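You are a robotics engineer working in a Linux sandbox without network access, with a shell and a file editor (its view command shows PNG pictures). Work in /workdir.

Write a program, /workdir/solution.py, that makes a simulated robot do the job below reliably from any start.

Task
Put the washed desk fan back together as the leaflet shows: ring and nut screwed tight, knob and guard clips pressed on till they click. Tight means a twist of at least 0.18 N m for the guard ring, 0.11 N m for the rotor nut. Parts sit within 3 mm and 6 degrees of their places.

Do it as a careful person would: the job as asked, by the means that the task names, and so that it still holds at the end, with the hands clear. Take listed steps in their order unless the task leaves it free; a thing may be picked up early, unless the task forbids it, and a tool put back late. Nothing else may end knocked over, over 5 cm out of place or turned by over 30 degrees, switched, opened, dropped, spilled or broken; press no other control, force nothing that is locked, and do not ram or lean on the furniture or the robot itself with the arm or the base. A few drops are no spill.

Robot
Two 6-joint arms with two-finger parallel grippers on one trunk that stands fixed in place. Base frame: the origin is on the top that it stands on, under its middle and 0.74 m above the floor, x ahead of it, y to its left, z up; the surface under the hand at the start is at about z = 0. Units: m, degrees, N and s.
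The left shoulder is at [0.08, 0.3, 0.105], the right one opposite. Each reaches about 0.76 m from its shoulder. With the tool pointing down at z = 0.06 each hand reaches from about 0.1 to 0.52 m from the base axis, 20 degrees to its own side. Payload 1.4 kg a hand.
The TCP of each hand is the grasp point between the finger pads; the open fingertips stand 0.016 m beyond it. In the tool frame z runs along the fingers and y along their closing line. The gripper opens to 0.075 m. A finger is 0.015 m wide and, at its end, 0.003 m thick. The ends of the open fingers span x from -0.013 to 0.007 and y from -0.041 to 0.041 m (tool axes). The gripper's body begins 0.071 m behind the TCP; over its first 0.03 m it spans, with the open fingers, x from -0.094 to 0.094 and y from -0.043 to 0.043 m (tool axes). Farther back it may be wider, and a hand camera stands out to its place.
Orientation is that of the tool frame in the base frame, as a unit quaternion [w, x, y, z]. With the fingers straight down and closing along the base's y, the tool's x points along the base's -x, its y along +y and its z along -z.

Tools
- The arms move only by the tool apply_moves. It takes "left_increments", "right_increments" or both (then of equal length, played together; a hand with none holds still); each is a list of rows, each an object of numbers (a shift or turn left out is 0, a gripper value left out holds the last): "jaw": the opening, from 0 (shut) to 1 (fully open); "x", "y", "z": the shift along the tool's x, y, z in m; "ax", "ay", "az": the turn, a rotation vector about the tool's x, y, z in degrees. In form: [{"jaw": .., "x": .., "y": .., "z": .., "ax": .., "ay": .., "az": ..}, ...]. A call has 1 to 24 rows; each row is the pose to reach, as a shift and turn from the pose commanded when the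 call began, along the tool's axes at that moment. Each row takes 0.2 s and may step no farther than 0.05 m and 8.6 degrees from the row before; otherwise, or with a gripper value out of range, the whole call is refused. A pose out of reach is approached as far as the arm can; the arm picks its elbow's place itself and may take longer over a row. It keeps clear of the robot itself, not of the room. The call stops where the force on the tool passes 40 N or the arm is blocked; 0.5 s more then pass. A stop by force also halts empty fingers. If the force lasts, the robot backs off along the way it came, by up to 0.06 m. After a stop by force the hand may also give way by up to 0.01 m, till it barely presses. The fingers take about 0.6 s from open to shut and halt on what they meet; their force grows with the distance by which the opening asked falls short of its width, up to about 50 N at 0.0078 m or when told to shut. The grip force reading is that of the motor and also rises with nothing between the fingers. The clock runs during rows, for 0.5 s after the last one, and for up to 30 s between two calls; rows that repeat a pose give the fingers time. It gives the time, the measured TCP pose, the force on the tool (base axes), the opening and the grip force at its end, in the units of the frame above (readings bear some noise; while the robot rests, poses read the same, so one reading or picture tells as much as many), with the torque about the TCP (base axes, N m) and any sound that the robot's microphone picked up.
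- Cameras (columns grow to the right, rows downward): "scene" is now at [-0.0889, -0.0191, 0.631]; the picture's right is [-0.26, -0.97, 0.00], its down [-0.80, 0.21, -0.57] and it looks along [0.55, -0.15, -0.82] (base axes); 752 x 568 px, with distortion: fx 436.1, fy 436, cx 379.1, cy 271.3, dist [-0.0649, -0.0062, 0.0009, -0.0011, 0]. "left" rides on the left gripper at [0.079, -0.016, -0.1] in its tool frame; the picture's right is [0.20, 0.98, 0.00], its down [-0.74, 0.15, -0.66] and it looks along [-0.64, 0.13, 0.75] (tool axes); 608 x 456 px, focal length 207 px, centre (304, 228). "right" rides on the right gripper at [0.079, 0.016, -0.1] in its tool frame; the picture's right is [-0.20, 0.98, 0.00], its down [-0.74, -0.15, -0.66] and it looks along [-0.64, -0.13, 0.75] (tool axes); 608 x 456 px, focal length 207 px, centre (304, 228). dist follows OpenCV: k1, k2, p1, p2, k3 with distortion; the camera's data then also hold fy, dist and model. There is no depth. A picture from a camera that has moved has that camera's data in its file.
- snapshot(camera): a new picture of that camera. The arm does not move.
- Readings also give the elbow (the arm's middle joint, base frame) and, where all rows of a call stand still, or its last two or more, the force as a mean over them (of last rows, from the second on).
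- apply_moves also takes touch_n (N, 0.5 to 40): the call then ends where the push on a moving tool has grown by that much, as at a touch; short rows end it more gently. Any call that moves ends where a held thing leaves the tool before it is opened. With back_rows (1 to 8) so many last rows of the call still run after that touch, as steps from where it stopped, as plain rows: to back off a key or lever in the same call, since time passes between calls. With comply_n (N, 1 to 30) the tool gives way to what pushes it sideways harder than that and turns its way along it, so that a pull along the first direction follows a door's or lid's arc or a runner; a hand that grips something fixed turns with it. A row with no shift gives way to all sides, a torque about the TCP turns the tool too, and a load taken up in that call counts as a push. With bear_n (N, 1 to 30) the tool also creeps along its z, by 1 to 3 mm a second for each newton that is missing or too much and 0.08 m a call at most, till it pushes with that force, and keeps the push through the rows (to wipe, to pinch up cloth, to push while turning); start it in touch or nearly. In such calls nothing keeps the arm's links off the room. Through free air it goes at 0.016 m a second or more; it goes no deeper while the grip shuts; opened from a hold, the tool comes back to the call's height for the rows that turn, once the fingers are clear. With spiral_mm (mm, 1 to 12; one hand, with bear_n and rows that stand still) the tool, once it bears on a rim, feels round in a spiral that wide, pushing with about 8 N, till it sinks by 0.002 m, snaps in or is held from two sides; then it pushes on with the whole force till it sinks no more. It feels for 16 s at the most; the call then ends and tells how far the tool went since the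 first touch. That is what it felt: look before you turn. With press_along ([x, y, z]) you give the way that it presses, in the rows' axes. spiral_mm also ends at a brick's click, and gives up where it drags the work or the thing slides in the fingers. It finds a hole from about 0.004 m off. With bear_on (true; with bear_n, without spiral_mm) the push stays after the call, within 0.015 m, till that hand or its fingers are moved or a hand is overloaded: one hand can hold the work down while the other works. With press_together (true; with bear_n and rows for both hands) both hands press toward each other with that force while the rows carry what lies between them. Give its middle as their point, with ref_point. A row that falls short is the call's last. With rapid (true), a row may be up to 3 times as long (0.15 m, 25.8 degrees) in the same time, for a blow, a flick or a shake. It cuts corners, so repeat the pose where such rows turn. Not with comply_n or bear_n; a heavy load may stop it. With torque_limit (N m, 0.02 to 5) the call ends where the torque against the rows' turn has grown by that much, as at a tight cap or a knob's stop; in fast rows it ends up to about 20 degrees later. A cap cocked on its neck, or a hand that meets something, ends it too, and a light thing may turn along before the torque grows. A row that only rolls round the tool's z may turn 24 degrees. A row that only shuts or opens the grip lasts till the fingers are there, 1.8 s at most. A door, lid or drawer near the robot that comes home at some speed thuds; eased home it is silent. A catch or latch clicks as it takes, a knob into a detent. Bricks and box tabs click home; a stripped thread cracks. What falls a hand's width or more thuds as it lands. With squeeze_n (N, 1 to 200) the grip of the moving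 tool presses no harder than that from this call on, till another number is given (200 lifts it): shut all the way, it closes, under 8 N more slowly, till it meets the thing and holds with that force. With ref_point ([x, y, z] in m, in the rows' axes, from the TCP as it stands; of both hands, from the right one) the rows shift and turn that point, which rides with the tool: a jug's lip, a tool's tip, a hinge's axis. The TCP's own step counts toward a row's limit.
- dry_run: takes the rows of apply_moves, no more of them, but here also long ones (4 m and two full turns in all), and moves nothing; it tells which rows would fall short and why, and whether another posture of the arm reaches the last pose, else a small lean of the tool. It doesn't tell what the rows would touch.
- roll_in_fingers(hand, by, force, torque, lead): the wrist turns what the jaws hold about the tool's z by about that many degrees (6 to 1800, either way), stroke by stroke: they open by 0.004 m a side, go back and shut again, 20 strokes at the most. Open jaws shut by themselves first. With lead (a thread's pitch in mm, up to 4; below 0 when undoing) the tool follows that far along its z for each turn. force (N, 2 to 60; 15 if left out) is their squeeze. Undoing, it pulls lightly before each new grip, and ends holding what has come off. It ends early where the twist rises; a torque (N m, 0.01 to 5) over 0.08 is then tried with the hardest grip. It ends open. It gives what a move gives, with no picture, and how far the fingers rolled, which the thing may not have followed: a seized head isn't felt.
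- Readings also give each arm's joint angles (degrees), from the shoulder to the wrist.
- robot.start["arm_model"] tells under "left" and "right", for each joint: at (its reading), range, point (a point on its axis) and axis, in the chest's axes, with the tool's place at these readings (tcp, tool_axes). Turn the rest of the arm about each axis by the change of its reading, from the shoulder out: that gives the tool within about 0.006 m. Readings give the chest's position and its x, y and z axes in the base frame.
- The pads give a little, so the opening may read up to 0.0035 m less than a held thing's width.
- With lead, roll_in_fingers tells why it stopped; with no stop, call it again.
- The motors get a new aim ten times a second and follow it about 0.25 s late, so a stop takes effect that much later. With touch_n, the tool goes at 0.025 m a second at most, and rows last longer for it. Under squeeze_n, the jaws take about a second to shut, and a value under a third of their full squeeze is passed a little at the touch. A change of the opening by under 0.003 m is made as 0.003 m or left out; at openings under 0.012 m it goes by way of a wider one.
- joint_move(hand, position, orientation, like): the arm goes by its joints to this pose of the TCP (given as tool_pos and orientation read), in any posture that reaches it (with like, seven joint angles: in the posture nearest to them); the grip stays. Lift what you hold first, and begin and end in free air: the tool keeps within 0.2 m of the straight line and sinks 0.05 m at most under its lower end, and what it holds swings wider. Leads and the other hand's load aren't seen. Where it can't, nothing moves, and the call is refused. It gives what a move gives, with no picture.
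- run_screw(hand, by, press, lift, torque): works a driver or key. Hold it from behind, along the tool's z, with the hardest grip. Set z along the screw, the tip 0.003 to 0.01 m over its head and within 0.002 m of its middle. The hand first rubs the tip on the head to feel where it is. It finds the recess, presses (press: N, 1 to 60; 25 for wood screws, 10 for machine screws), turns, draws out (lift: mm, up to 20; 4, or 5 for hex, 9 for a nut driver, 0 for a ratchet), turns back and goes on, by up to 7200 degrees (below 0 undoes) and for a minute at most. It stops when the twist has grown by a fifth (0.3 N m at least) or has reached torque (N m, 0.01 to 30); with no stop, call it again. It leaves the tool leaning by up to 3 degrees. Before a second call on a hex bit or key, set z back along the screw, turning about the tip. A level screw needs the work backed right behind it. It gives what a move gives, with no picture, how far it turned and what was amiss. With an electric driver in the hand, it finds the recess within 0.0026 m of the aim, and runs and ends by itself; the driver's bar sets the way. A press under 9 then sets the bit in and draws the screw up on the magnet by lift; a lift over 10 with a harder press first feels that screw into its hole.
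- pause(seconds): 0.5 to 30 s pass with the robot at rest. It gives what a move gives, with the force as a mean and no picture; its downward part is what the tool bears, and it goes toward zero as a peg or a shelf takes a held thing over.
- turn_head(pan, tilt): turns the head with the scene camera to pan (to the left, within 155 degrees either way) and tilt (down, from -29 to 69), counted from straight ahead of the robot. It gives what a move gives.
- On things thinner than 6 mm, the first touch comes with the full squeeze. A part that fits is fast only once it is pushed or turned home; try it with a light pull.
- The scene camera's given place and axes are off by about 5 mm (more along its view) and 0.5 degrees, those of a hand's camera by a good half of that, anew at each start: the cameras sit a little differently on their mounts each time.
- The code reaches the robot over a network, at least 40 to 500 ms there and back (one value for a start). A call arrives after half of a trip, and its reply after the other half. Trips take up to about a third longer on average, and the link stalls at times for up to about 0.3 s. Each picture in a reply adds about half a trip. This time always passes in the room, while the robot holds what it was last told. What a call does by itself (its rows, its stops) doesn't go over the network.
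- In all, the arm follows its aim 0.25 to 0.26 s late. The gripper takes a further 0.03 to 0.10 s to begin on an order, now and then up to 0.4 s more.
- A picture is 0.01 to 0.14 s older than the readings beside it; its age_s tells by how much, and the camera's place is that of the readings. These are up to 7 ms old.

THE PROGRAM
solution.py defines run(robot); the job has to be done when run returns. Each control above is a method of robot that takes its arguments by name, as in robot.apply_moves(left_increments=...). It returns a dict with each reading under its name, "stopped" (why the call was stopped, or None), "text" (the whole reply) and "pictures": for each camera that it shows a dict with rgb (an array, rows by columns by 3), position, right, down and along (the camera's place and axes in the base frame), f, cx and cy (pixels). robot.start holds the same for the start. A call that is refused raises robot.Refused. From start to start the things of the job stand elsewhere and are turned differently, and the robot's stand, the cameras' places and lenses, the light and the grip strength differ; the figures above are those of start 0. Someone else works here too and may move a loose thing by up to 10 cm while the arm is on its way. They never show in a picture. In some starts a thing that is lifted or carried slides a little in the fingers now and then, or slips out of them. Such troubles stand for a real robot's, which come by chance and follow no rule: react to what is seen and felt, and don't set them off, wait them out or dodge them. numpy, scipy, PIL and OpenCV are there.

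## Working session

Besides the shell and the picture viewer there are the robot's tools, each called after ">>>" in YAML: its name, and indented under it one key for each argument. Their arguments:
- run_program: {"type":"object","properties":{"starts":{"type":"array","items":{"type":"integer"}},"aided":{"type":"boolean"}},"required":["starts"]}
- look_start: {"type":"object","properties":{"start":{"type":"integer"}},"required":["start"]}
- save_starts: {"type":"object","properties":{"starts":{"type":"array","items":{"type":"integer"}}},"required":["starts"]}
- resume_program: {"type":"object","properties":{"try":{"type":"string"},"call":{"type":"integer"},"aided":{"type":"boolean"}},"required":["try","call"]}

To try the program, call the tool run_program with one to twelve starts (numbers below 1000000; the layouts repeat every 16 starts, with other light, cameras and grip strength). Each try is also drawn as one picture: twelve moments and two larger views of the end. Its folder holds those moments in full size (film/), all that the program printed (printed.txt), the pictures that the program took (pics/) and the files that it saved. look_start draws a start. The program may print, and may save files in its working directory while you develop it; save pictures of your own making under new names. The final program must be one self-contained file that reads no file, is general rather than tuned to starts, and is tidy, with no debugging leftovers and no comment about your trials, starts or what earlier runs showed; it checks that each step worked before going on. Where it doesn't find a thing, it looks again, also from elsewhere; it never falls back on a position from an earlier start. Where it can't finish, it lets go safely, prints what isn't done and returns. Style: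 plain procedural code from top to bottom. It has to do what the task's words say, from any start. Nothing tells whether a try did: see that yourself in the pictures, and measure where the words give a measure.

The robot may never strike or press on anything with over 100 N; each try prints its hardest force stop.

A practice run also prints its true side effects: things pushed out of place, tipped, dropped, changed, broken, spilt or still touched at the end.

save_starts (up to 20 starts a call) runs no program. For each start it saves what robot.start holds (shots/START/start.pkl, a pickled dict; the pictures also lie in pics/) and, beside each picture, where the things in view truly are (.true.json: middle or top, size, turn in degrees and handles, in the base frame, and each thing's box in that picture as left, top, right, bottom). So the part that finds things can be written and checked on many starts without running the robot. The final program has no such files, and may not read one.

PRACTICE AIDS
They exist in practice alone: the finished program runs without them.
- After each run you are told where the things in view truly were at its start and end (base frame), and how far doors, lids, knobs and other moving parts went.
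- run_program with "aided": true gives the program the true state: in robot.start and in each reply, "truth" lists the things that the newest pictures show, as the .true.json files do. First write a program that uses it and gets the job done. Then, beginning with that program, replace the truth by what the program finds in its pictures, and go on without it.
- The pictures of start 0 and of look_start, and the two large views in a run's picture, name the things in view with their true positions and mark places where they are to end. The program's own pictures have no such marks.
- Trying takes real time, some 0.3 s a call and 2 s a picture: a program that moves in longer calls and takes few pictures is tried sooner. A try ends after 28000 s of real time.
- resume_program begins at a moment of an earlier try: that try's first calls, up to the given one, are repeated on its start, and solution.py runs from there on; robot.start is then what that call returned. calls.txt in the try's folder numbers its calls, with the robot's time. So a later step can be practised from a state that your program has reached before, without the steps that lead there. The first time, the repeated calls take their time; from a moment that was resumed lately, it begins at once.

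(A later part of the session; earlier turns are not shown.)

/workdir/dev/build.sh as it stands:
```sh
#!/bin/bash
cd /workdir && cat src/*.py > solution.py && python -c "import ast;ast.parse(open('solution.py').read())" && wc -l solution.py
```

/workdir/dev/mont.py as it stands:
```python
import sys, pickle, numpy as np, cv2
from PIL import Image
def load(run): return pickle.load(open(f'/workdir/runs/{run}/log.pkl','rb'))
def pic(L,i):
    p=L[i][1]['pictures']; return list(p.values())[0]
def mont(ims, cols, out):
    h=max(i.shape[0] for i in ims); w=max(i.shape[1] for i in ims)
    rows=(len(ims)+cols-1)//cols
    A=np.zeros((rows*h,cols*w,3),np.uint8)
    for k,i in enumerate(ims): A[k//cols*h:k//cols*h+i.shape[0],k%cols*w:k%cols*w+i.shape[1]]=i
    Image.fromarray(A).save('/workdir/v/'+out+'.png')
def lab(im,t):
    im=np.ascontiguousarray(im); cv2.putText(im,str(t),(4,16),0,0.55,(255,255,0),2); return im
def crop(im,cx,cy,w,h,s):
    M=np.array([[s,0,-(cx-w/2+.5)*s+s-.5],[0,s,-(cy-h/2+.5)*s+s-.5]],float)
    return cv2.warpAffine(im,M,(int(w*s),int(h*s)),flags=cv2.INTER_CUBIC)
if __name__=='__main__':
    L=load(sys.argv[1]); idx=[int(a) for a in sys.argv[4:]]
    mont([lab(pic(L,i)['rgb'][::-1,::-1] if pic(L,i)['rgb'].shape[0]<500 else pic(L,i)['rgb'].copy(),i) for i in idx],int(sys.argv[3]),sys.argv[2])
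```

```bash
cd /workdir && cat src/b_motion.py
```

```text
# ------------------------------------------------------------------ motion
# Each joint is a spring with friction. Aims are set beyond the wanted angles by what the
# friction takes, and by what is needed for a push.

STIFF = np.array([80., 80., 80., 10., 10., 10.])    # N m per radian
SCATTER = 0.16 * DEG                                # how exactly a joint can be put


def need(condition, trouble):
    if not condition:
        raise RuntimeError(trouble)


def call(name, **arguments):
    reply = getattr(NOW['robot'], name)(**arguments)
    if 'left_tool_pos' in reply:
        take_readings(reply)
    NOW['heard'] += reply['text'].partition('heard:')[2].partition('\n')[0]
    return reply


def take_readings(reply):
    NOW['reply'] = reply
    for hand in HANDS:
        arm = ARM[hand]
        w, x, y, z = reply[hand + '_orientation']
        read = pose(reply[hand + '_tool_pos'], Rotation.from_quat([x, y, z, w]).as_matrix())
        q = np.radians(reply[hand + '_joint angles'])[JOINTS]
        tool, points, axes = chain(hand, q)
        weight = np.array([1 / 1e-4] * 3 + [1 / 8e-4] * 3)
        j = levers(tool[:3, 3], points, axes) * weight[:, None]
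        q = q + np.linalg.solve(j.T @ j + np.eye(6) / 6e-4 ** 2, j.T @ (gap(tool, read) * weight))
        moved = np.abs(q - arm['q']) > 0.08 * DEG
        arm['slack'] = np.clip(arm['slack'] - (q - arm['q']) * moved, -PLAY, PLAY)
        arm['q'] = q


def tool_now(hand):
    return true_tool(hand, ARM[hand]['q'], ARM[hand]['slack'])


def rows_for(hand, aims, jaw):
    start = chain(hand, ARM[hand]['aim'])[0]
    rows = []
    for q in aims:
        t = inv(start) @ chain(hand, q)[0]
        values = np.concatenate([t[:3, 3], np.degrees(rotvec(t[:3, :3]))])
        rows.append(dict(zip(('x', 'y', 'z', 'ax', 'ay', 'az'), map(float, values))))
        if jaw is not None:
            rows[-1]['jaw'] = float(min(1., max(0., jaw)))
    return rows


def play(hand, aims, jaw=None, **options):
    """Sends a hand through these joint aims. Tells whether it ran without a stop. From a posture that the robot
    refuses, it goes some way back."""
    arm = ARM[hand]
    path = [arm['aim']]
    for q in aims:
        step = gap(chain(hand, path[-1])[0], chain(hand, q)[0])
        path += list(np.linspace(path[-1], q, 2 + int(max(norm(step[:3]) / 0.046, norm(step[3:]) / (7.9 * DEG))))[1:])
    for first in range(1, len(path), 24):
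        piece = path[first:first + 24]
        reply = call('apply_moves', **{hand + '_increments': rows_for(hand, piece, jaw)}, **options)
        if reply['stopped']:
            arm['aim'] = arm['q']
            return False
        if 'out of reach' in reply['text']:
            last = np.linalg.norm(np.array(path) - arm['q'], axis=1).argmin()
            arm['barred'] += path[last + 1:last + 2]
            arm['aim'] = arm['q']
            call('joint_move', hand=hand, position=reply[hand + '_tool_pos'], orientation=reply[hand + '_orientation'],
                 like=reply[hand + '_joint angles'])
            if last:
                play(hand, path[max(0, last - 4):last][::-1])
            return False
        arm['aim'] = piece[-1]
    return True


def drive(hand, path, pushes=None, learn=False, **options):
    """Takes the motors through these angles. Pushes: a force and a torque at the TCP for each of them."""
    arm = ARM[hand]
    aims, held, way = [], arm['q'], np.zeros(6)
    for k, q in enumerate(path):
        moving = np.abs(q - held) > 0.06 * DEG
        way, held = np.where(moving, np.sign(q - held), way), np.where(moving, q, held)
        aims.append(q + arm['sag'] + way * arm['drag'])
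        if pushes is not None:
            aims[-1] += jacobian(hand, q).T @ pushes[k] / STIFF
    done = play(hand, np.clip(aims, *(arm['range'] + [0.3 * DEG, -0.3 * DEG]).T), **options)
    if done and learn:
        miss = np.clip(path[-1] - arm['q'], -0.6 * DEG, 0.6 * DEG) * np.abs(way)
        arm['sag'] = arm['sag'] + 0.45 * miss
        arm['drag'] = np.clip(arm['drag'] + 0.15 * miss * way, 0.1 * DEG, 1.2 * DEG)
    return done


def paced(hand, corners, stride):
    """Motor angles along these corners, a row's length apart, that start and end gently."""
    fine = np.vstack([np.linspace(a, b, 5)[1:] for a, b in zip(corners, corners[1:])])
    fine = np.vstack([corners[0], fine])
    tools = [chain(hand, q)[0] for q in fine]
    steps = [gap(a, b) for a, b in zip(tools, tools[1:])]
    way = np.cumsum([0] + [max(norm(s[:3]) / stride, norm(s[3:]) / min(6.5 * DEG, 5 * stride), 1e-6) for s in steps])
    last = min(1., way[-1])
    main = np.linspace(0, way[-1] - 0.6 * last, math.ceil(way[-1] - 0.6 * last) + 1)
    stops = np.concatenate([[0.35 * main[1]], main[1:], way[-1] - last * np.array([0.3, 0.12, 0.035, 0])])
    return list(np.array([np.interp(stops, way, angles) for angles in fine.T]).T)


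def line(hand, target):
    """Motor angles along the straight line to this pose, or None."""
    corners = [ARM[hand]['q']]
    start = true_tool(hand, corners[0])
    step = gap(start, target)
    count = math.ceil(max(norm(step[:3]) / 0.015, norm(step[3:]) / (10 * DEG), 1))
    for k in range(1, count + 1):
        corners.append(motor_angles(hand, nudged(start, step * k / count), corners[-1]))
        if margin(hand, corners[-1]) < min(0.7 * DEG, margin(hand, corners[0])):
            return None
    return corners


def glide(hand, target, stride=0.012, learn=True):
    corners = line(hand, target)
    return corners is not None and drive(hand, paced(hand, corners, stride), learn=learn)


def dip_way(hand, point):
    """How this point of the tool moves for each metre that the shoulder alone lowers it, and the angles for that."""
    tool, points, axes = chain(hand, link_angles(hand, ARM[hand]['q']))
    lever = footing(hand)[:3, :3] @ levers(apply(tool, point), points, axes)[:3, 1]
    return lever / -lever[2], np.eye(6)[1] / -lever[2]


def dip(hand, point, depth):
    """Lowers or lifts the hand by the shoulder alone: the other joints stick, so the path is exact."""
    q, step = ARM[hand]['q'], depth * dip_way(hand, point)[1]
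    return drive(hand, [q + step * f for f in np.linspace(0, 1, 3 + int(abs(depth) / 0.002))[1:]] + [q + step])


def settle(hand, target, point, across=0.5 * MM, up=1.2 * MM, turn=1. * DEG, hover=0., tries=7):
    """Brings this point of the tool to its place in the target pose, moving only the joints that help.

    With hover it ends that much higher, from where a dip leads to the place."""
    weight = np.diag(1 / np.array([across, across, up, turn, turn, turn]))
    if hover:
        way, angles = dip_way(hand, point)
        weight[:2, 2] = way[:2] / across
        target = nudged(target, -hover * jacobian(hand, ARM[hand]['q']) @ angles)
    for attempt in range(tries + 1):
        q = ARM[hand]['q']
        error = weight @ gap(tool_now(hand) @ pose(point), target @ pose(point))
        if max(norm(error[:2]), abs(error[2]), norm(error[3:])) < 1 or attempt == tries:
            return norm(error[:2]) < 2
        tool, points, axes = chain(hand, link_angles(hand, q))
        j = weight @ levers(apply(tool, point), points, axes)
        choices = []
        for subset in range(1, 64):
            used = j * [(subset >> i) & 1 for i in range(6)]
            step = np.linalg.solve(used.T @ used + np.eye(6) / (20 * DEG) ** 2, used.T @ error)
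            choices.append((norm(error - used @ step) ** 2 + norm(used * SCATTER) ** 2, subset, step))
        step = min(choices)[2]
        step = np.where(np.abs(step) > 1e-9, np.sign(step) * np.maximum(np.abs(step), 0.07 * DEG), 0)
        if not drive(hand, [q + step * f for f in (0.5, 0.85, 1)], learn=True):
            return False


def set_jaw(hand, opening):
    """Opens or shuts the fingers; returns the gap between them."""
    play(hand, [ARM[hand]['aim']] * 2, opening / FULL_GAP)
    return finger_gap(hand)


def finger_gap(hand):
    return NOW['reply'][hand + '_finger_gap']
```

```bash
cd /workdir && sed -n 63,110p runs/054_start263/calls.txt | tr '\n' ';'; echo; ls runs/054_start263/pics | head -5; ls runs/054_start263/pics | wc -l; cat dev/stub.py; cat dev/devlib.py; cat dev/see.py
```

```text
63 126.7 s apply_moves;64 129.6 s apply_moves;65 129.7 s snapshot;66 132.0 s apply_moves;67 133.2 s apply_moves;68 134.5 s apply_moves;69 136.2 s apply_moves;70 137.2 s apply_moves;71 138.4 s apply_moves;72 140.8 s apply_moves;73 141.9 s apply_moves;74 142.9 s apply_moves;75 147.4 s apply_moves;76 151.5 s apply_moves;77 151.7 s snapshot;78 154.4 s apply_moves;79 154.5 s snapshot;80 157.3 s apply_moves;81 157.4 s snapshot;82 159.7 s apply_moves;83 163.0 s apply_moves;84 163.1 s snapshot;85 165.9 s apply_moves;86 166.0 s snapshot;87 168.1 s apply_moves;88 169.2 s turn_head;89 169.3 s snapshot;90 177.4 s apply_moves;91 177.5 s snapshot;92 182.2 s apply_moves;93 182.4 s snapshot;94 185.7 s apply_moves;95 185.8 s snapshot;96 189.7 s apply_moves;97 192.7 s apply_moves;98 192.8 s snapshot;99 195.1 s apply_moves;100 196.3 s apply_moves;101 197.5 s apply_moves;102 198.8 s apply_moves;103 201.2 s apply_moves;104 206.0 s apply_moves;105 209.1 s apply_moves;106 210.1 s apply_moves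;107 211.3 s apply_moves;108 213.9 s apply_moves;109 217.4 s apply_moves;110 217.5 s snapshot;
000_left.json
000_left.png
000_right.json
000_right.png
000_scene.json
460
import sys; sys.path.insert(0, '/workdir/dev')
import devlib
def run(robot): devlib.dev(robot)
# development glue: loads src/*.py into one namespace and logs what it does
import glob, pickle, time, os, sys, traceback
_SRC = os.environ.get('FAN_SRC', '/workdir/src')
for _f in sorted(glob.glob(_SRC + '/*.py')):
    exec(compile(open(_f).read(), _f, 'exec'), globals())
np.set_printoptions(precision=2, suppress=True, linewidth=200)
CALLS = [0]; DRAWN = []; SHOTS = {}; TRUTH = {}; OUT = [None]; REPLIES = []
NAMES = {'desk fan body': 'body', 'rear guard': 'rear guard', 'fan rotor': 'rotor', 'front guard': 'front guard', 'speed knob': 'knob', 'guard ring': 'ring', 'rotor nut': 'nut', 'guard clip': 'clip'}
def ncall(): return CALLS[0]
def log(*a):
    if OUT[0]: print('[%d %.0f]' % (ncall(), NOW['reply']['clock'] if 'reply' in NOW else 0), *a, file=OUT[0], flush=True)
def ps(t): return '(%.1f %.1f %.1f | %.1f %.1f %.1f)' % (*t[:3, 3] * 1000, math.asin(np.clip(-t[1, 2], -1, 1)) / DEG, math.asin(np.clip(t[0, 2], -1, 1)) / DEG, yaw_of(t) / DEG) + (' INV' if t[2, 2] < -0.5 else '')
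def true_pose(t):
    y = t['yaw'] * DEG; p = np.array(t['centre']); p[2] = t['foot_top_z'][0]
    if t['name'] == 'desk fan body': y -= math.pi / 2; p[:2] -= 0.034 * np.array([math.cos(y), math.sin(y)])
    return upright(p, y)
def truly(kind, near):
    T = [t for t in TRUTH.get('now', []) if NAMES.get(t['name']) == kind]
    if not T: return ''
    t = min(T, key=lambda t: norm(np.array(t['centre']) - near[:3, 3])); p = true_pose(t)
    return 'T(%.0f %.0f %.0f | tilt %s yaw %.0f)' % (*p[:3, 3] * 1e3, t.get('tilt'), yaw_of(p) / DEG)
class Logged:
    def __init__(s, robot): s._r = robot; s.start = robot.start; s.Refused = robot.Refused
    def __getattr__(s, n):
        def f(**kw):
            try: r = getattr(s._r, n)(**kw)
            except s.Refused as e:
                CALLS[0] += 1; log('REFUSED', n, e); raise
            CALLS[0] += 1
            if 'truth' in r and r.get('pictures'): TRUTH['now'] = r['truth']
            REPLIES.append((CALLS[0], n, {k: v for k, v in r.items() if k not in ('pictures', 'truth', 'text')}))
            odd = [l for l in r['text'].split('\n') if any(k in l.lower() for k in ('heard', 'stopped', 'reach', 'leant', 'left the', 'blocked', 'slid', 'slip'))]
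            if odd or r['stopped']: log('  >>', n, r['stopped'], '|'.join(odd)[:300])
            return r
        return f
def hook(name, before=None, after=None, fail=None):
    f = globals()[name]
    def g(*a, **k):
        if before: before(*a, **k)
        try: r = f(*a, **k)
        except RuntimeError:
            if fail: fail(*a, **k)
            raise
        if after: after(r, *a, **k)
        return r
    globals()[name] = g
def slim(v): return {k: x for k, x in v.items() if isinstance(k, str) and k not in ('smooth', 'marks', 'looks', 'matches', 'maps', 'rgb')}
def slim_thing(t): return {k: t[k] for k in ('kind', 'shape', 'pose', 'fits', 'lugs') if k in t}
def checkpoint(name):
    pickle.dump((ARM, STAND, WORLD, FITTED, FLOOR, {k: v for k, v in NOW.items() if k not in ('robot', 'reply')}, ncall()), open('ck_%d.pkl' % ncall(), 'wb'))
    log('CK', name, 'cpu %.0f' % time.process_time())
def load_state(path):
    a, s, w, fi, fl, n, c = pickle.load(open(path, 'rb'))
    [x.setdefault('barred', []) for x in a.values()]
    ARM.update(a); STAND.update(s); WORLD[:] = w; FITTED[:] = fi; FLOOR.update(fl); NOW.update(n); CALLS[0] = c
    for t in WORLD + FITTED: t['shape'] = SHAPES[t['kind']]
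    if part('body') is not None: part('body')['shape'] = fan_shape()
def restore(robot, run, c):
    load_state(glob.glob(f'/workdir/runs/{run}*/ck_{c}.pkl')[0])
    NOW['robot'] = robot; NOW['reply'] = robot.start; NOW.setdefault('stray', None)
def save():
    pickle.dump((ARM, STAND, SHOTS, DRAWN, REPLIES), open('shots.pkl', 'wb'))
def dn(): return 'd%d' % (len(DRAWN) - 1)
def instrument():
    exec(open('/workdir/dev/hooks.py').read(), globals())
def dev(robot, body=None):
    OUT[0] = open('log.txt', 'w'); instrument()
    try: (body or _run)(Logged(robot))
    except BaseException:
        log(traceback.format_exc()); print(traceback.format_exc()[-700:])
    finally: save()
_run = run
def rest_of(robot, run, c, first):
    restore(robot, run, c)
    for t in WORLD: t.setdefault('lugs', 1.)
    steps = list(STEPS)[first:]
    while steps and attempt(*steps[0]): steps.pop(0)
    attempt(empty_hands); print('left', len(steps))
# see.py RUN cols size items...   item: d<k> = overlay of fit k (all its views), r<k> = the same without marks, or call[,cx,cy,w] of a shot
import sys; sys.path.insert(0,'/workdir/dev')
from devlib import *
import mont
from PIL import Image
def overlay(view, things, others=(), size=500, pad=14, span=3, box=None, marks=True, zoom=True):
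    S=blockers(view,list(things)+list(others)); TR=[traces(view,t,S) for t in things]; TR=[t for t in TR if len(t['points'])]
    if not TR: return cv2.resize(view['rgb'][::-1,::-1],(size,size*3//4))
    P=np.vstack([t['pixels'] for t in (TR[:1] if zoom else TR)]); lo,hi=P.min(0)-pad,P.max(0)+pad; c=(lo+hi)/2; w=max((hi-lo).max()*(1.5 if zoom and len(TR)>1 else 1),70)
    s=size/w; M=np.array([[s,0,size/2-c[0]*s],[0,s,size/2-c[1]*s]])
    if view['name']!='scene': M=np.array([[-s,0,size/2+c[0]*s],[0,-s,size/2+c[1]*s]])
    im=cv2.warpAffine(view['rgb'],M,(size,size),flags=cv2.INTER_CUBIC)
    for t in TR if marks else []:
        off,cl=find_edges(view,t,span)
        for p,n,o,c_ in zip(t['pixels'],t['normals'],off,cl):
            a=M@[*p,1]; b=M@[*(p+n*o),1]
            if c_>0.15: cv2.line(im,tuple((a*16).astype(int)),tuple((b*16).astype(int)),(255,0,255),1,cv2.LINE_AA,4)
            cv2.circle(im,tuple((a*16).astype(int)),18,(0,0,255) if c_>0.15 else (255,0,0),-1,cv2.LINE_AA,4)
    return im
def folder(run): return glob.glob(f'/workdir/runs/{run}*')[0] if '_' not in run else '/workdir/runs/'+run.replace('_','_start')
def load(run):
    a,h,S,D,R=pickle.load(open(folder(run)+'/shots.pkl','rb')); [x.setdefault('barred',[]) for x in a.values()]; ARM.update(a); STAND.update(h)
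    F=sorted(glob.glob(folder(run)+'/pics/*.png'),key=lambda f:int(os.path.basename(f).split('_')[0]))
    n=[c for c,name,_ in R if name=='snapshot']; FILES[run]=dict(zip(n,F[len(F)-len(n):])); return S,D,R
FILES={}
def with_rgb(run,v):
    return dict(v,rgb=np.array(Image.open(FILES[run][v['i']]).convert('RGB')))
if __name__=='__main__':
    run=sys.argv[1]; S,D,R=load(run); size=int(sys.argv[3]); ims=[]
    for a in sys.argv[4:]:
        if a[0] in 'drw':
            vs,t,o=D[int(a[1:])]
            for v in vs: ims.append(mont.lab(overlay(with_rgb(run,v),t,o,size,marks=a[0]!='r',zoom=a[0]!='w'),f"{a} #{v['i']} {v['name']} %.2f"%t[0].get('fits',0)))
        else:
            k,*c=a.split(','); v=with_rgb(run,S[int(k)]); im=v['rgb'] if v['name']=='scene' else v['rgb'][::-1,::-1]
            if c: im=mont.crop(np.ascontiguousarray(im),int(c[0]),int(c[1]),int(c[2]),int(c[2]),size/int(c[2]))
            else: im=cv2.resize(im,(size,size*3//4),interpolation=cv2.INTER_AREA)
            ims.append(mont.lab(im,k))
    mont.mont(ims,int(sys.argv[2]),'a')
```

```bash
cd /workdir && cat > dev/probe.py <<'E'
def run(robot):
    print(robot.start['stopped'], robot.start['text'][:900])
E
cp dev/probe.py solution.py
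```

```text
(no output)
```

>>> resume_program:
  try: "054_start263"
  call: 72

```text
start 263: the program ran to its end; ended at 141 s after 0 calls; force stops 0; side effects: none; picture: runs/055_start263/film.png
truly, at the start (base frame, m): desk fan body middle [0.41, 0.186, 0.084], turned -88.0 degrees; rear guard middle [0.449, 0.523, 0.036], turned -6.0 degrees; fan rotor middle [0.304, -0.079, 0.02], turned -55.0 degrees; front guard middle [0.447, -0.232, 0.029], turned -90.0 degrees; speed knob middle [0.253, 0.551, 0.013], turned 30.0 degrees; guard ring middle [0.475, 0.365, 0.011], turned -90.0 degrees; rotor nut middle [0.41, 0.386, 0.015], turned 18.0 degrees; guard clip middle [0.321, 0.453, 0.013], turned -171.0 degrees; guard clip middle [0.388, 0.297, 0.008], turned 40.0 degrees; guard clip middle [0.243, -0.316, 0.013], turned 16.0 degrees; guard clip middle [0.482, -0.12, 0.013], turned 16.0 degrees; right fan tray middle [0.385, -0.165, 0.006], turned -90.0 degrees; left fan tray middle [0.385, 0.475, 0.006], turned -90.0 degrees; desk fan leaflet middle [0.647, 0.155, 0.133], turned -90.0 degrees
truly, at the end (base frame, m): desk fan body middle [0.414, 0.185, 0.084], turned -88.0 degrees; rear guard middle [0.449, 0.523, 0.036], turned -6.0 degrees; fan rotor middle [0.304, -0.079, 0.02], turned -55.0 degrees; front guard middle [0.447, -0.232, 0.029], turned -90.0 degrees; speed knob middle [0.253, 0.551, 0.013], turned 30.0 degrees; guard ring middle [0.475, 0.365, 0.011], turned -90.0 degrees; rotor nut middle [0.41, 0.386, 0.015], turned 18.0 degrees; guard clip middle [0.321, 0.453, 0.013], turned -171.0 degrees; guard clip middle [0.388, 0.297, 0.008], turned 40.0 degrees; guard clip middle [0.243, -0.316, 0.013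], turned 16.0 degrees; guard clip middle [0.482, -0.12, 0.013], turned 16.0 degrees; desk fan leaflet middle [0.647, 0.155, 0.133], turned -90.0 degrees; left fan tray middle [0.385, 0.475, 0.006], turned -90.0 degrees; right fan tray middle [0.385, -0.165, 0.006], turned -90.0 degrees
None clock: 140.8
left_tool_pos: [0.4519, 0.1816, 0.2133]
left_orientation: [0.176, 0.242, 0.954, -0.031]
left_ft_force: [-4.2, 1.1, -3.3]
left_wrist_torque: [-0.03, -0.01, -0.04]
left_finger_gap: 0.0217
left_grip_force: 0.1
left_joint angles: [16.9, 27.3, 0.0, 49.5, 82.8, 87.4, -11.2]
left_elbow: [0.1951, 0.259, 0.3399]
right_tool_pos: [0.2296, -0.392, 0.2544]
right_orientation: [0.227, 0.268, 0.933, -0.078]
right_ft_force: [0.4, 0.3, 0.6]
right_wrist_torque: [-0.01, -0.01, 0.05]
right_finger_gap: 0.0749
right_grip_force: 0.1
right_joint angles: [-26.1, -24.1, 0.0, 93.7, 83.0, 94.1, 5.0]
right_elbow: [-0.0191, -0.261, 0.3459]
left joints allow a turn about the tool's z of: [110.0, -130.0]
chest position: [-0.0, 0.0001, 0.1051]
chest axes: [[1.0, 0.0, 0.0], [0.0, 1.0, 0.0], [0.0, 0.0, 1.0]]
head pan, tilt: [-0.1, 58.1]
```

>>> resume_program:
  try: "054_start263"
  call: 70

```text
start 263: the program ran to its end; ended at 137 s after 0 calls; force stops 0; side effects: df body is still touched; picture: runs/056_start263/film.png
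truly, at the start (base frame, m): desk fan body middle [0.41, 0.186, 0.084], turned -88.0 degrees; rear guard middle [0.449, 0.523, 0.036], turned -6.0 degrees; fan rotor middle [0.304, -0.079, 0.02], turned -55.0 degrees; front guard middle [0.447, -0.232, 0.029], turned -90.0 degrees; speed knob middle [0.253, 0.551, 0.013], turned 30.0 degrees; guard ring middle [0.475, 0.365, 0.011], turned -90.0 degrees; rotor nut middle [0.41, 0.386, 0.015], turned 18.0 degrees; guard clip middle [0.321, 0.453, 0.013], turned -171.0 degrees; guard clip middle [0.388, 0.297, 0.008], turned 40.0 degrees; guard clip middle [0.243, -0.316, 0.013], turned 16.0 degrees; guard clip middle [0.482, -0.12, 0.013], turned 16.0 degrees; right fan tray middle [0.385, -0.165, 0.006], turned -90.0 degrees; left fan tray middle [0.385, 0.475, 0.006], turned -90.0 degrees; desk fan leaflet middle [0.647, 0.155, 0.133], turned -90.0 degrees
truly, at the end (base frame, m): desk fan body middle [0.414, 0.185, 0.084], turned -88.0 degrees; rear guard middle [0.449, 0.523, 0.036], turned -6.0 degrees; fan rotor middle [0.304, -0.079, 0.02], turned -55.0 degrees; front guard middle [0.447, -0.232, 0.029], turned -90.0 degrees; speed knob middle [0.253, 0.551, 0.013], turned 30.0 degrees; guard ring middle [0.475, 0.365, 0.011], turned -90.0 degrees; rotor nut middle [0.41, 0.386, 0.015], turned 18.0 degrees; guard clip middle [0.321, 0.453, 0.013], turned -171.0 degrees; guard clip middle [0.388, 0.297, 0.008], turned 40.0 degrees; guard clip middle [0.243, -0.316, 0.013], turned 16.0 degrees; guard clip middle [0.482, -0.12, 0.013], turned 16.0 degrees; desk fan leaflet middle [0.647, 0.155, 0.133], turned -90.0 degrees; left fan tray middle [0.385, 0.475, 0.006], turned -90.0 degrees; right fan tray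 middle [0.385, -0.165, 0.006], turned -90.0 degrees
None clock: 137.2
left_tool_pos: [0.452, 0.1819, 0.1654]
left_orientation: [0.177, 0.242, 0.953, -0.032]
left_ft_force: [1.8, -1.0, 0.7]
left_wrist_torque: [0.0, 0.15, -0.03]
left_finger_gap: 0.0077
left_grip_force: 49.6
left_joint angles: [16.9, 22.1, 0.0, 68.8, 68.5, 87.3, -11.1]
left_elbow: [0.1741, 0.265, 0.3499]
right_tool_pos: [0.2296, -0.392, 0.2545]
right_orientation: [0.227, 0.268, 0.933, -0.078]
right_ft_force: [0.4, 0.3, 0.6]
right_wrist_torque: [-0.01, -0.01, 0.05]
right_finger_gap: 0.0749
right_grip_force: 0.1
right_joint angles: [-26.1, -24.1, 0.0, 93.7, 83.0, 94.1, 5.0]
right_elbow: [-0.0191, -0.261, 0.3459]
left joints allow a turn about the tool's z of: [110.0, -130.0]
chest position: [-0.0, 0.0001, 0.1051]
chest axes: [[1.0, 0.0, 0.0], [0.0, 1.0, 0.0], [0.0, 0.0, 1.0]]
head pan, tilt: [-0.1, 58.1]
```

```bash
cd /workdir && cat src/h_handling.py
```

```text
# -------------------------------------------------------------- close looks

def height_of(item):
    return item['shape']['posts'][:, 3].max()


def middle_of(item):
    return apply(item['pose'], UP * height_of(item) / 2)


def close_views(point, distance, handy=0.):
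    """Two or three views of a point from near by, from different sides, and the hand that took them:
    by choice the one whose reach to it is nearer to the handy one."""
    for hand in sorted(HANDS, key=lambda h: abs(reach(h, point) - handy)):
        views, side = [], bearing(hand, point)
        need(park(other_hand(hand)), 'the other arm is in the way')
        for turns in ((-0.8, -1.2, -0.5), (0.8, 1.2, 0.5), (0.,)):
            choices = (posture(hand, point, side + turn, tilt, (0.2 * distance + aside, 0, distance + farther))
                       for tilt in (0.3, 0.6, 0.9) for farther in (0, 0.04) for turn in turns for aside in (-0.012, 0.03))
            if travel(hand, next((q for q in choices if roomy(hand, q)), None)):
                views.append(look(hand))
        if len(views) > 1:
            return views, hand
    need(False, 'cannot get a close look')


def resting_poses(item):
    """How a small part may rest where it is: upright, on its head, or on its side in any direction."""
    half, radius = height_of(item) / 2, item['shape']['posts'][0, 2]
    x, y, _ = middle_of(item)
    turns = [(0, 0, half), (math.pi, 0, half)] + [(math.pi / 2, k * math.pi / 4, radius) for k in range(8)]
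    return [upright((x, y, floor_height((x, y)) + z), yaw) @ pose(rotation=rot([0, lean, 0])) @ pose(-half * UP)
            for lean, yaw, z in turns]


def hole_below(views, item):
    """Above zero where the ends that are seen agree with a dark hole in the part's underside, below where not."""
    evidence, radius = 0., item['shape']['posts'][0, 2] / MM
    for view in views:
        grey = view['rgb'].astype(np.float32).mean(2)
        for z, sign in ((0, -1), (height_of(item) / MM, 1)):
            sight = apply(inv(item['pose']), view['pose'][:3, 3])
            facing = sign * sight[2] / norm(sight)
            face = np.vstack([dots(share * radius, z, 12) for share in (0.1, 0.25, 0.4, 0.55, 0.7)])
            dark, light = np.percentile(sample(grey, project(view, apply(item['pose'], face))[None]), [10, 80])
            if facing > 0.3:
                evidence += sign * facing * (dark / light - 0.72)
    return evidence


def examine(item):
    """Looks at a part from near by, to learn its exact pose and which way up it is. Returns the hand that looked."""
    large = item['shape']['folds'] > 0
    views, hand = close_views(apply(item['pose'], UP * 0.7 * height_of(item)), 0.12 if large else 0.085)
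    guesses = []
    for place in [item['pose']] if large else resting_poses(item):
        lean = 0.3 if item['kind'] == 'body' else 2.
        guess = dict(item, pose=place, doubt=np.array([5 * MM, 5 * MM, 2.5 * MM, lean * DEG, lean * DEG, (4 if large else 15) * DEG]))
        guess['frame'] = pose(middle_of(guess))
        fit(views, [search(views, guess, others_of(item))], others_of(item))
        evidence = 0. if large or item['kind'] == 'ring' else np.clip(hole_below(views, guess), -0.2, 0.2)
        afloat = max(0., abs(middle_of(guess)[2] - apply(place, UP * height_of(item) / 2)[2]) / MM - 3)
        guesses.append((guess['fits'] + evidence - 0.04 * afloat + 0.05 * (lean_of(place) < 0.5), -len(guesses), guess))
    best = max(guesses)[2]
    item.update(pose=best['pose'], fits=best['fits'])
    if item['fits'] < (0.3 if large else 0.45):
        NOW['mistaken'].append((item['kind'], item['pose'][:3, 3]))
        need(False, f"the {item['kind']} is not where it was seen")
    map_rims(views, item)
    return hand


def shifted_onto(view, item, others):
    """The view, shifted so that the thing lies on its edges."""
    seen = search([view], dict(item, doubt=np.array([4 * MM] * 3 + [0.1 * DEG] * 3)), others)
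    return dict(view, pose=item['pose'] @ inv(seen['pose']) @ view['pose'])


def fit_fan(views, sways):
    """Refines the fan's pose by these views, or notes that it is not there. Returns the views, refined too.

    The guards look much the same when turned by a wire's spacing; their lugs tell."""
    fan, guesses, guarded = part('body'), [], not missing('rear guard')
    firm = [view for view, sway in zip(views, sways) if sway != LOOSE]
    for k, (across, turn) in enumerate(((2, 0), (3, 0), (6, 0), (6, -10), (6, 10), (6, -20), (6, 20), (6, -30), (18, 0))):
        doubt = np.array([across * MM] * 2 + [2 * MM, 0.3 * DEG, 0.3 * DEG, min(3, across / 2) * DEG])
        guess = dict(fan, pose=fan['pose'] @ upright((0, 0, 0), turn * DEG), doubt=doubt)
        if k:
            search(firm, guess, others_of(fan))
        fit(firm, [guess], others_of(fan), spans=(3, 2.2, 1.5), sways=[RIGID] * len(firm))
        moved = [shifted_onto(view, guess, others_of(fan)) if sway == LOOSE else view for view, sway in zip(views, sways)]
        refined = fit(moved, [guess], others_of(fan), spans=(6, 4.5, 3, 2.2, 1.5, 1, 0.7)[3 * guarded:], sways=sways)
        guesses.append((guess['fits'] + guarded * guess['lugs'] - 0.016 * min(k, 3) ** 2, -k, guess, refined))
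        if k and max(guesses)[0] > (1. if guarded else 0.45):
            break
    _, _, best, refined = max(guesses)
    fan.update(best if best['fits'] > 0.3 else dict(fits=0.))
    return refined


def find_fan(views, sways=(RIGID, LOOSE, LOOSE)):
    views = fit_fan(views, sways)
    need(part('body')['fits'], 'the fan is not where it was')
    return views


def watch(hand, sights):
    """Brings this hand's camera to see these points, across the other camera's line of sight."""
    other, camera, point = other_hand(hand), ARM[hand]['camera'], sights.mean(0)
    solids = [(t['pose'], s) for t in others_of(ARM[other]['load']) for s in t['shape']['solids'] if s['radius'] > 0.02]
    solids += [(tool_now(other), s) for s in gripper_solids(finger_gap(other))]
    own = [(np.eye(4), s) for s in gripper_solids(finger_gap(hand))]
    (posts, worker), balls = surroundings(hand), hand_balls(hand, finger_gap(hand))
    room = posts, np.vstack([worker] + [worker - [0, 0, drop, 0] for drop in (0.03, 0.06)])
    first = math.atan2(*(point - apply(tool_now(other), ARM[other]['camera'][:3, 3]))[1::-1])
    draws = np.random.default_rng(0).uniform([-1.3, 0.1, 0.17, -0.8, 0.], [1.3, 0.9, 0.42, 0.8, 1.3], (2500, 5))
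    draws[:, 0] += bearing(hand, point)
    costs = 4 * draws[:, 2] - np.abs(np.sin(draws[:, 0] - first)) + 0.7 * np.abs(draws[:, 1] - 0.35) + 0.15 * np.abs(draws[:, 3])
    found = []
    for cost, (azimuth, elevation, distance, aside, tilt) in zip(np.sort(costs), draws[np.argsort(costs)]):
        eye = point - distance * rot(UP * azimuth) @ [math.cos(elevation), 0, -math.sin(elevation)]
        axes = hand_axes(azimuth + aside, tilt)
        tool = pose(eye - axes @ camera[:3, 3], axes)
        local = apply(inv(tool @ camera), point)
        if (np.any(np.abs(local[:2]) > local[2] * np.array([1., 0.75]))
                or not unhidden(camera[:3, 3], apply(inv(tool), point + 0.02 * BALL[::3]), own, np.zeros(9)).all()
                or clearance(np.c_[apply(tool, balls[:, :3]), balls[:, 3]], *room) < 0.025):
            continue
        q = motor_angles(hand, tool)
        if margin(hand, q) > 3 * DEG and clearance(arm_balls(hand, q, balls), *room) > 0.025:
            local = apply(inv(tool @ camera), sights)
            seen = unhidden(eye, sights, solids, np.zeros(len(sights))) & np.all(np.abs(local[:, :2]) < local[:, 2:] * [1.35, 1.], 1)
            found.append((cost - 3 * seen.mean(), len(found), q))
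        if len(found) == 60:
            break
    return any(travel(hand, q) for _, _, q in sorted(found)[:5])


# ------------------------------------------------------------------- grips

PINCH = np.array([0, 0, 0.010])    # the middle of the fingertips' pads, in the tool frame
GRIPS = {    # how far from the axis the part is taken, how low the fingertips go, its width there, the opening for it
    'body': (0, 110, 26, 50), 'knob': (0, 3.5, 26, 38), 'rear guard': (87.7, 35, 6.5, 24), 'ring': (0, 2.5, 43.4, 56),
    'rotor': (0, 21.5, 36, 52), 'nut': (0, 3.5, 28, 41), 'front guard': (0, 35.5, 44, 62), 'clip': (0, 4, 14.2, 26)}
HEADINGS = np.arange(0, 360, 10)


def opening_for(item):
    return GRIPS[item['kind']][3] * MM


def pinch_at(point, lowest, heading, tilt):
    """The tool's pose with the pads over this point and the fingertips' lower corners this high above it."""
    axes = hand_axes(heading, tilt)
    return pose(point + UP * (lowest + 6 * MM * (math.cos(tilt) + abs(math.sin(tilt)))) - axes @ PINCH, axes)


def grip_on(kind, heading, tilt):
    """The tool's pose in the part's frame. An off-centre grip closes along the radius."""
    radius, lowest = np.array(GRIPS[kind][:2]) * MM
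    return pinch_at(radius * hand_axes(heading, tilt)[:, 1], lowest, heading, tilt)


def room_at(hand, item, place):
    """The surroundings for handling the part at this place, without what it stands on and what goes into it."""
    posts, others = surroundings(hand, [item])
    within = np.linalg.norm(posts[:, :2] - place[:2, 3], axis=1) + posts[:, 2] < GRIPS[item['kind']][2] * MM / 2 + MM
    return posts[~within & (posts[:, 3] > place[2, 3] + 4.5 * MM)], others


def ease(hand, item, tool, lift, room, force=0.):
    """How easily the hand works at this pose and above it, pushing down with the force: 1 at best; below zero, not at all."""
    aside = abs(wrap(heading_of(tool) - bearing(hand, tool[:3, 3])))
    low = motor_angles(hand, tool) if aside < 105 * DEG else None
    high = motor_angles(hand, raised(tool, lift), low) if margin(hand, low) > 2 * DEG else None
    if margin(hand, high) < 2 * DEG or force and margin(hand, low - force * jacobian(hand, low)[2] / STIFF) < 1.5 * DEG:
        return -1.
    free = min(clearance(arm_balls(hand, q, hand_balls(hand, opening_for(item))), *room, floor=-1.) for q in (low, high))
    return min(free / 0.012, margin(hand, low) / (10 * DEG), margin(hand, high) / (6 * DEG), 1.) * (1 - 0.07 * aside)


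def off_rims(hand, item, tool):
    """Shifts a grip a little if that keeps the closing fingers off a tray's rim. Returns how well, 1 at best, and the pose."""
    balls = np.vstack([hand_balls(hand, opening) for opening in np.linspace(GRIPS[item['kind']][2] * MM, opening_for(item), 3)])
    balls = np.c_[apply(tool, balls[:, :3]), balls[:, 3]]
    balls = balls[balls[:, 2] - balls[:, 3] < RIM + 4 * MM]
    ahead, options = np.cross(tool[:3, 1], UP), []
    for along, up in [(along, up) for up in (0, 2.5, 4.5) for along in (0, 2.5, -2.5)]:
        shift = (along * ahead + up * UP) * MM
        room = (post_room(balls + [*shift, 0], FLOOR['rims']) - balls[:, 3]).min(initial=1.)
        options.append((min(1., (room + 1.5 * MM) / (4.5 * MM)) * (1 - 0.06 * abs(along) - 0.17 * up), -len(options), shift))
        if options[0][0] >= 1:
            break
    merit, _, shift = max(options)
    return merit, pose(shift) @ tool


def pick_ease(hand, item, tool, room):
    """How easily the part is picked up with the tool about here, and the grip for that."""
    merit = ease(hand, item, tool, 0.04, room)
    free, tool = off_rims(hand, item, tool) if merit > 0 else (merit, tool)
    return min(merit, free), inv(item['pose']) @ tool


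def choose(hand, item, goals, lift, force=0.):
    """The easiest way to take the part to one of the goals: its merit, the grip, and the goal, turned as need be."""
    kind, period = item['kind'], 360 // (item['shape']['folds'] or len(HEADINGS))
    headings = HEADINGS[np.abs(wrap(HEADINGS, 90)) <= 20] if GRIPS[kind][0] else HEADINGS
    rooms = [room_at(hand, item, place) for place in [item['pose'], *goals]]
    best = -1., None, None
    for tilt in sorted(range(-36, 45, 4), key=lambda t: abs(t - 15)):
        if best[0] > 0.95 - 0.004 * abs(tilt - 15):
            break
        tools = [grip_on(kind, a * DEG, tilt * DEG) for a in headings]
        picks, grips = zip(*[pick_ease(hand, item, item['pose'] @ tool, rooms[0]) for tool in tools])
        picks = np.array(picks)
        for goal, room in zip(goals, rooms[1:]) if picks.max() > 0 else ():
            puts = np.array([ease(hand, item, goal @ tool, lift, room, force) for tool in tools])
            merits = np.where((headings[:, None] - headings) % period == 0,
                              0.8 * np.minimum(picks[:, None], puts) + 0.1 * (picks[:, None] + puts), -1.)
            i, k = np.unravel_index(merits.argmax(), merits.shape)
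            merit = merits[i, k] * (1.1 - 0.4 * reach(hand, goal[:3, 3]) - 0.004 * abs(tilt - 15))
            if min(picks[i], puts[k]) > 0 and merit > best[0]:
                best = merit, grips[i], goal @ upright((0, 0, 0), (headings[k] - headings[i]) * DEG)
    return best


# ---------------------------------------------------------------- handling

def holds(hand, item):
    width = GRIPS[item['kind']][2]
    return 0.8 * width - 2 < finger_gap(hand) / MM < width + 0.8


def carried(hand):
    """The part in this hand, with its pose brought up to date."""
    item = ARM[hand]['load']
    need(holds(hand, item), f"the {item['kind']} has left the fingers")
    item['pose'] = tool_now(hand) @ item['grip']
    return item


def rise(hand, height):
    for share in (1., 0.7, 0.4):
        if line(hand, raised(tool_now(hand), share * height)) is not None:
            return glide(hand, raised(tool_now(hand), share * height), learn=False)


def take(hand, item, grip):
    """Looks once more from just above the part, then shuts the fingers on it."""
    kind = item['kind']
    set_jaw(hand, opening_for(item))
    need(travel(hand, motor_angles(hand, raised(item['pose'] @ grip, 0.035))), f'no way to the {kind}')
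    views, guesses = [look(hand)], []
    for k, across in enumerate((2 * MM, 4 * MM)):
        guess = dict(item, doubt=np.array([across, across, 0.5 * MM, 0.3 * DEG, 0.3 * DEG, 1 * DEG]))
        fit(views, [search(views, guess, others_of(item)) if k else guess], others_of(item))
        guesses.append((guess['fits'] - 0.08 * k, -k, guess))
        if guess['fits'] > 0.75 * item['fits']:
            break
    need(max(guesses)[0] > 0.45 * item['fits'], f'the {kind} has been moved')
    item.update(max(guesses)[2])
    tool = item['pose'] @ grip
    need(glide(hand, raised(tool, 0.003)), f'no way down to the {kind}')
    settle(hand, tool, PINCH, 0.8 * MM, 0.8 * MM, tries=5)
    set_jaw(hand, 0.)
    need(holds(hand, item), f'missed the {kind}')
    item.update(home=item['pose'], grip=inv(tool_now(hand)) @ item['pose'])
    if not GRIPS[kind][0]:
        axis = item['grip'][:3, 2]
        item['grip'][:3, :3] = rot(np.cross(axis, axis * [1, 0, 1])) @ item['grip'][:3, :3]
    item['grip'][1, 3] -= apply(item['grip'] @ grip, PINCH)[1] if GRIPS[kind][0] else apply(item['grip'], UP * height_of(item) / 2)[1]
    ARM[hand]['load'] = item


def held(hand, far, across, turn):
    """A copy of the held part, with its doubt along and across its camera's line of sight, and about the closing line.
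    What is held by its hub may also have spun."""
    item, tool = ARM[hand]['load'], tool_now(hand)
    by_rim = GRIPS[item['kind']][0] > 0
    sight = (PINCH if by_rim else apply(inv(tool), middle_of(item))) - ARM[hand]['camera'][:3, 3]
    wobble = (2.5 if by_rim else 0.5) * DEG
    return dict(item, frame=tool @ pose(PINCH, rot([0, math.atan2(sight[0], sight[2]), 0])),
                doubt=np.array([across, 0.4 * MM, far, wobble, turn, wobble]), spin=1.6 * turn * (item['kind'] == 'rotor'))


def note_grip(hand, seen):
    item = ARM[hand]['load']
    item.update(fits=seen['fits'], last=seen['last'])
    need(item['fits'] > 0.25, f"cannot make out the {item['kind']} in the fingers")
    item.update(pose=seen['pose'], grip=inv(tool_now(hand)) @ seen['pose'])


def see_load(hand, view):
    """Finds how the part sits in the fingers, searching more widely where it has slid. The hand's own camera can
    hardly tell how far off the part is, so that stays as it was."""
    item, guesses = carried(hand), []
    for k, wide in enumerate((1., 1., 2., 2., 2., 3., 3.)):
        guess = held(hand, 0.3 * MM, 2 * MM * wide, 2.5 * DEG * wide)
        if k:
            search([view], guess, others_of(item), k)
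        fit([view], [guess], others_of(item), spans=(4, 3, 2.2, 1.5, 1, 0.7), sways=[RIGID])
        guesses.append((guess['fits'] - 0.05 * min(k, 2), -k, guess))
        if guess['fits'] > 0.65 - 0.05 * min(k, 2):
            break
    note_grip(hand, max(guesses)[2])


def pick_up(hand, item, grip):
    take(hand, item, grip)
    need(rise(hand, 0.04), f"cannot lift the {item['kind']}")
    see_load(hand, look(hand))


def let_go(hand):
    item = carried(hand)
    drive(hand, [ARM[hand]['q']] * 2)
    set_jaw(hand, opening_for(item))
    ARM[hand]['load'] = None
    rise(hand, 0.06)


def underside(item, place):
    return min(apply(place, s['points'])[:, 2].min() for s in item['shape']['solids'])


def grounded(item, grip, tool):
    """The tool's pose straight above or below this one at which the part, or else the fingertips, meet the table."""
    lowest = min(underside(item, tool @ grip), apply(tool, [(-0.007, 0, 0.016), (0.007, 0, 0.016)])[:, 2].min())
    return raised(tool, floor_height((tool @ grip)[:3, 3]) - lowest)


def put_down(hand, tools):
    """Sets the load on the table, with the tool straight above or below the first of these poses that it can reach."""
    item = ARM[hand]['load']
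    for tool in tools:
        tool = grounded(carried(hand), item['grip'], tool)
        if travel(hand, motor_angles(hand, raised(tool, 0.03))) and glide(hand, raised(tool, 0.006)):
            settle(hand, raised(tool, 0.004), PINCH, 2 * MM, 1 * MM, 2 * DEG, tries=3)
            dip(hand, PINCH, 0.004)
            return let_go(hand)
    need(False, f"no way to put the {item['kind']} down")


def free_places(item):
    """Points on wood or tray where there is room for the part and the fingers, the roomiest first."""
    points, radius = GRID[::7, ::7].reshape(-1, 3), np.linalg.norm(item['shape']['edges'][:, 0, :2], axis=1).max()
    posts = np.vstack([posts_of(others_of(item)), FLOOR['heaps']])
    room = (np.linalg.norm(points[:, None, :2] - posts[:, :2], axis=2) - posts[:, 2]).min(1) - radius
    flat = np.maximum(depth_in('wood', points), depth_in('tray', points)) - radius
    inner = (points[:, 0] > 0.15) & (points[:, 0] < FLOOR['back'] - 0.06) & (np.abs(points[:, 1]) < min(FLOOR['side'].values()) - 0.14)
    merit = np.minimum(room - 0.03, 2 * flat - 0.04) * inner
    return [p + UP * floor_height(p) for p in points[np.argsort(-merit)[:(merit > 0).sum()]]]


def spare_spots(hand, item, grip, tilt):
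    """Poses of the tool, at this tilt, in which a part so held can be set down and taken up again."""
    room, found = surroundings(hand, [item]), []
    for place in [p for p in free_places(item) if 0.2 < reach(hand, p) < 0.38][:40]:
        for aside in (0.7, -0.7, 0):
            axes = hand_axes(bearing(hand, place) + aside, tilt)
            tool = grounded(item, grip, pose(place - axes @ grip[:3, 3], axes))
            if len(found) < 6 and ease(hand, item, tool, 0.03, room) > 0.25:
                found.append(tool)
    return found


def turn_over(hand, item):
    """Tips a small part that lies on its side or head toward upright. Where it lies awkwardly, it is first laid elsewhere."""
    axis, middle = item['pose'][:3, 2], middle_of(item)
    floor = np.append(middle[:2], underside(item, item['pose']))
    along = math.atan2(axis[1], axis[0])
    tips = [(-31, 44), (-28, 44), (-26, 42), (-20, 42), (-26, 36)][2 * (axis[2] > -0.7):]
    if axis[2] > -0.7:
        headings = [along + side + off for off in (0, 0.25, -0.25) for side in (0, math.pi)]
        moves = [(h, *tip[::-1 if k % 2 else 1]) for k, h in enumerate(headings) for tip in tips]
    else:
        headings = bearing(hand, floor) + np.array([0.7, -0.7, 0, 1.4, -1.4])
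        moves = [(h, *tip[::way]) for tip in tips for h in headings for way in (-1, 1)]
    room = surroundings(hand, [item])
    for heading, first, second in moves + [(h, tilt, tilt) for h in headings for tilt in (10, 25, -5, -20, 38)]:
        tool = pinch_at(floor, max(2 * MM, middle[2] - floor[2] - 8 * MM), heading, first * DEG)
        merit, grip = pick_ease(hand, item, tool, room)
        spots = spare_spots(hand, item, inv(grip), second * DEG) if merit > 0.15 else []
        if spots:
            pick_up(hand, item, grip)
            put_down(hand, spots)
            return
    need(False, f"cannot turn the {item['kind']} over")


def hand_across(hand, item, plan, least):
    """Moves a part to where the plan for it has more than this merit for one of the hands, if there is such a place."""
    places = sorted(free_places(item), key=lambda p: max(reach(h, p) for h in HANDS))
    places = places[:40:5] + [p for p in places if 0.22 < reach(hand, p) < 0.3][:12:4]
    for place in places:
        moved = dict(item, pose=upright(place))
        merit, grip, moved['pose'] = choose(hand, item, [moved['pose']], 0.03)
        if merit > 0.15:
            home, item['pose'] = item['pose'], moved['pose']
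            better = any(plan(h)[0] > least for h in HANDS)
            item['pose'] = home
            if better:
                pick_up(hand, item, grip)
                put_down(hand, [moved['pose'] @ inv(item['grip'])])
                return True
    return False


def fetch(kind, goals, lift, force):
    """Picks up a part of this kind so that it can go to one of the goals. Returns the hand and that goal."""
    loose = [t for t in WORLD if t['kind'] == kind]
    need(loose, f'no {kind} is found')
    item = min(loose, key=lambda t: min(reach(h, t['pose'][:3, 3]) for h in HANDS) - 0.5 * t['merit'])
    plan = lambda hand: (*choose(hand, item, goals, lift, force), hand)
    for _ in range(7):
        near = examine(item)
        if lean_of(item['pose']) > 0.5:
            turn_over(near, item)
            continue
        merit, grip, goal, hand = best = plan(near)
        if merit < 0.45 and park(near):
            merit, grip, goal, hand = max(best, plan(other_hand(near)), key=lambda p: p[0])
        if merit >= 0.45 or not hand_across(near, item, plan, max(0.05, merit + 0.2)):
            need(merit > 0.03, f'cannot get a good grip on the {kind}')
            pick_up(hand, item, grip)
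            return hand, goal
    need(False, f'cannot get the {kind} to stand where it can be taken')
```

```bash
cd /workdir && dev/build.sh && cmp solution.py solution_054.py && echo same
```

```text
2304 solution.py
same
```

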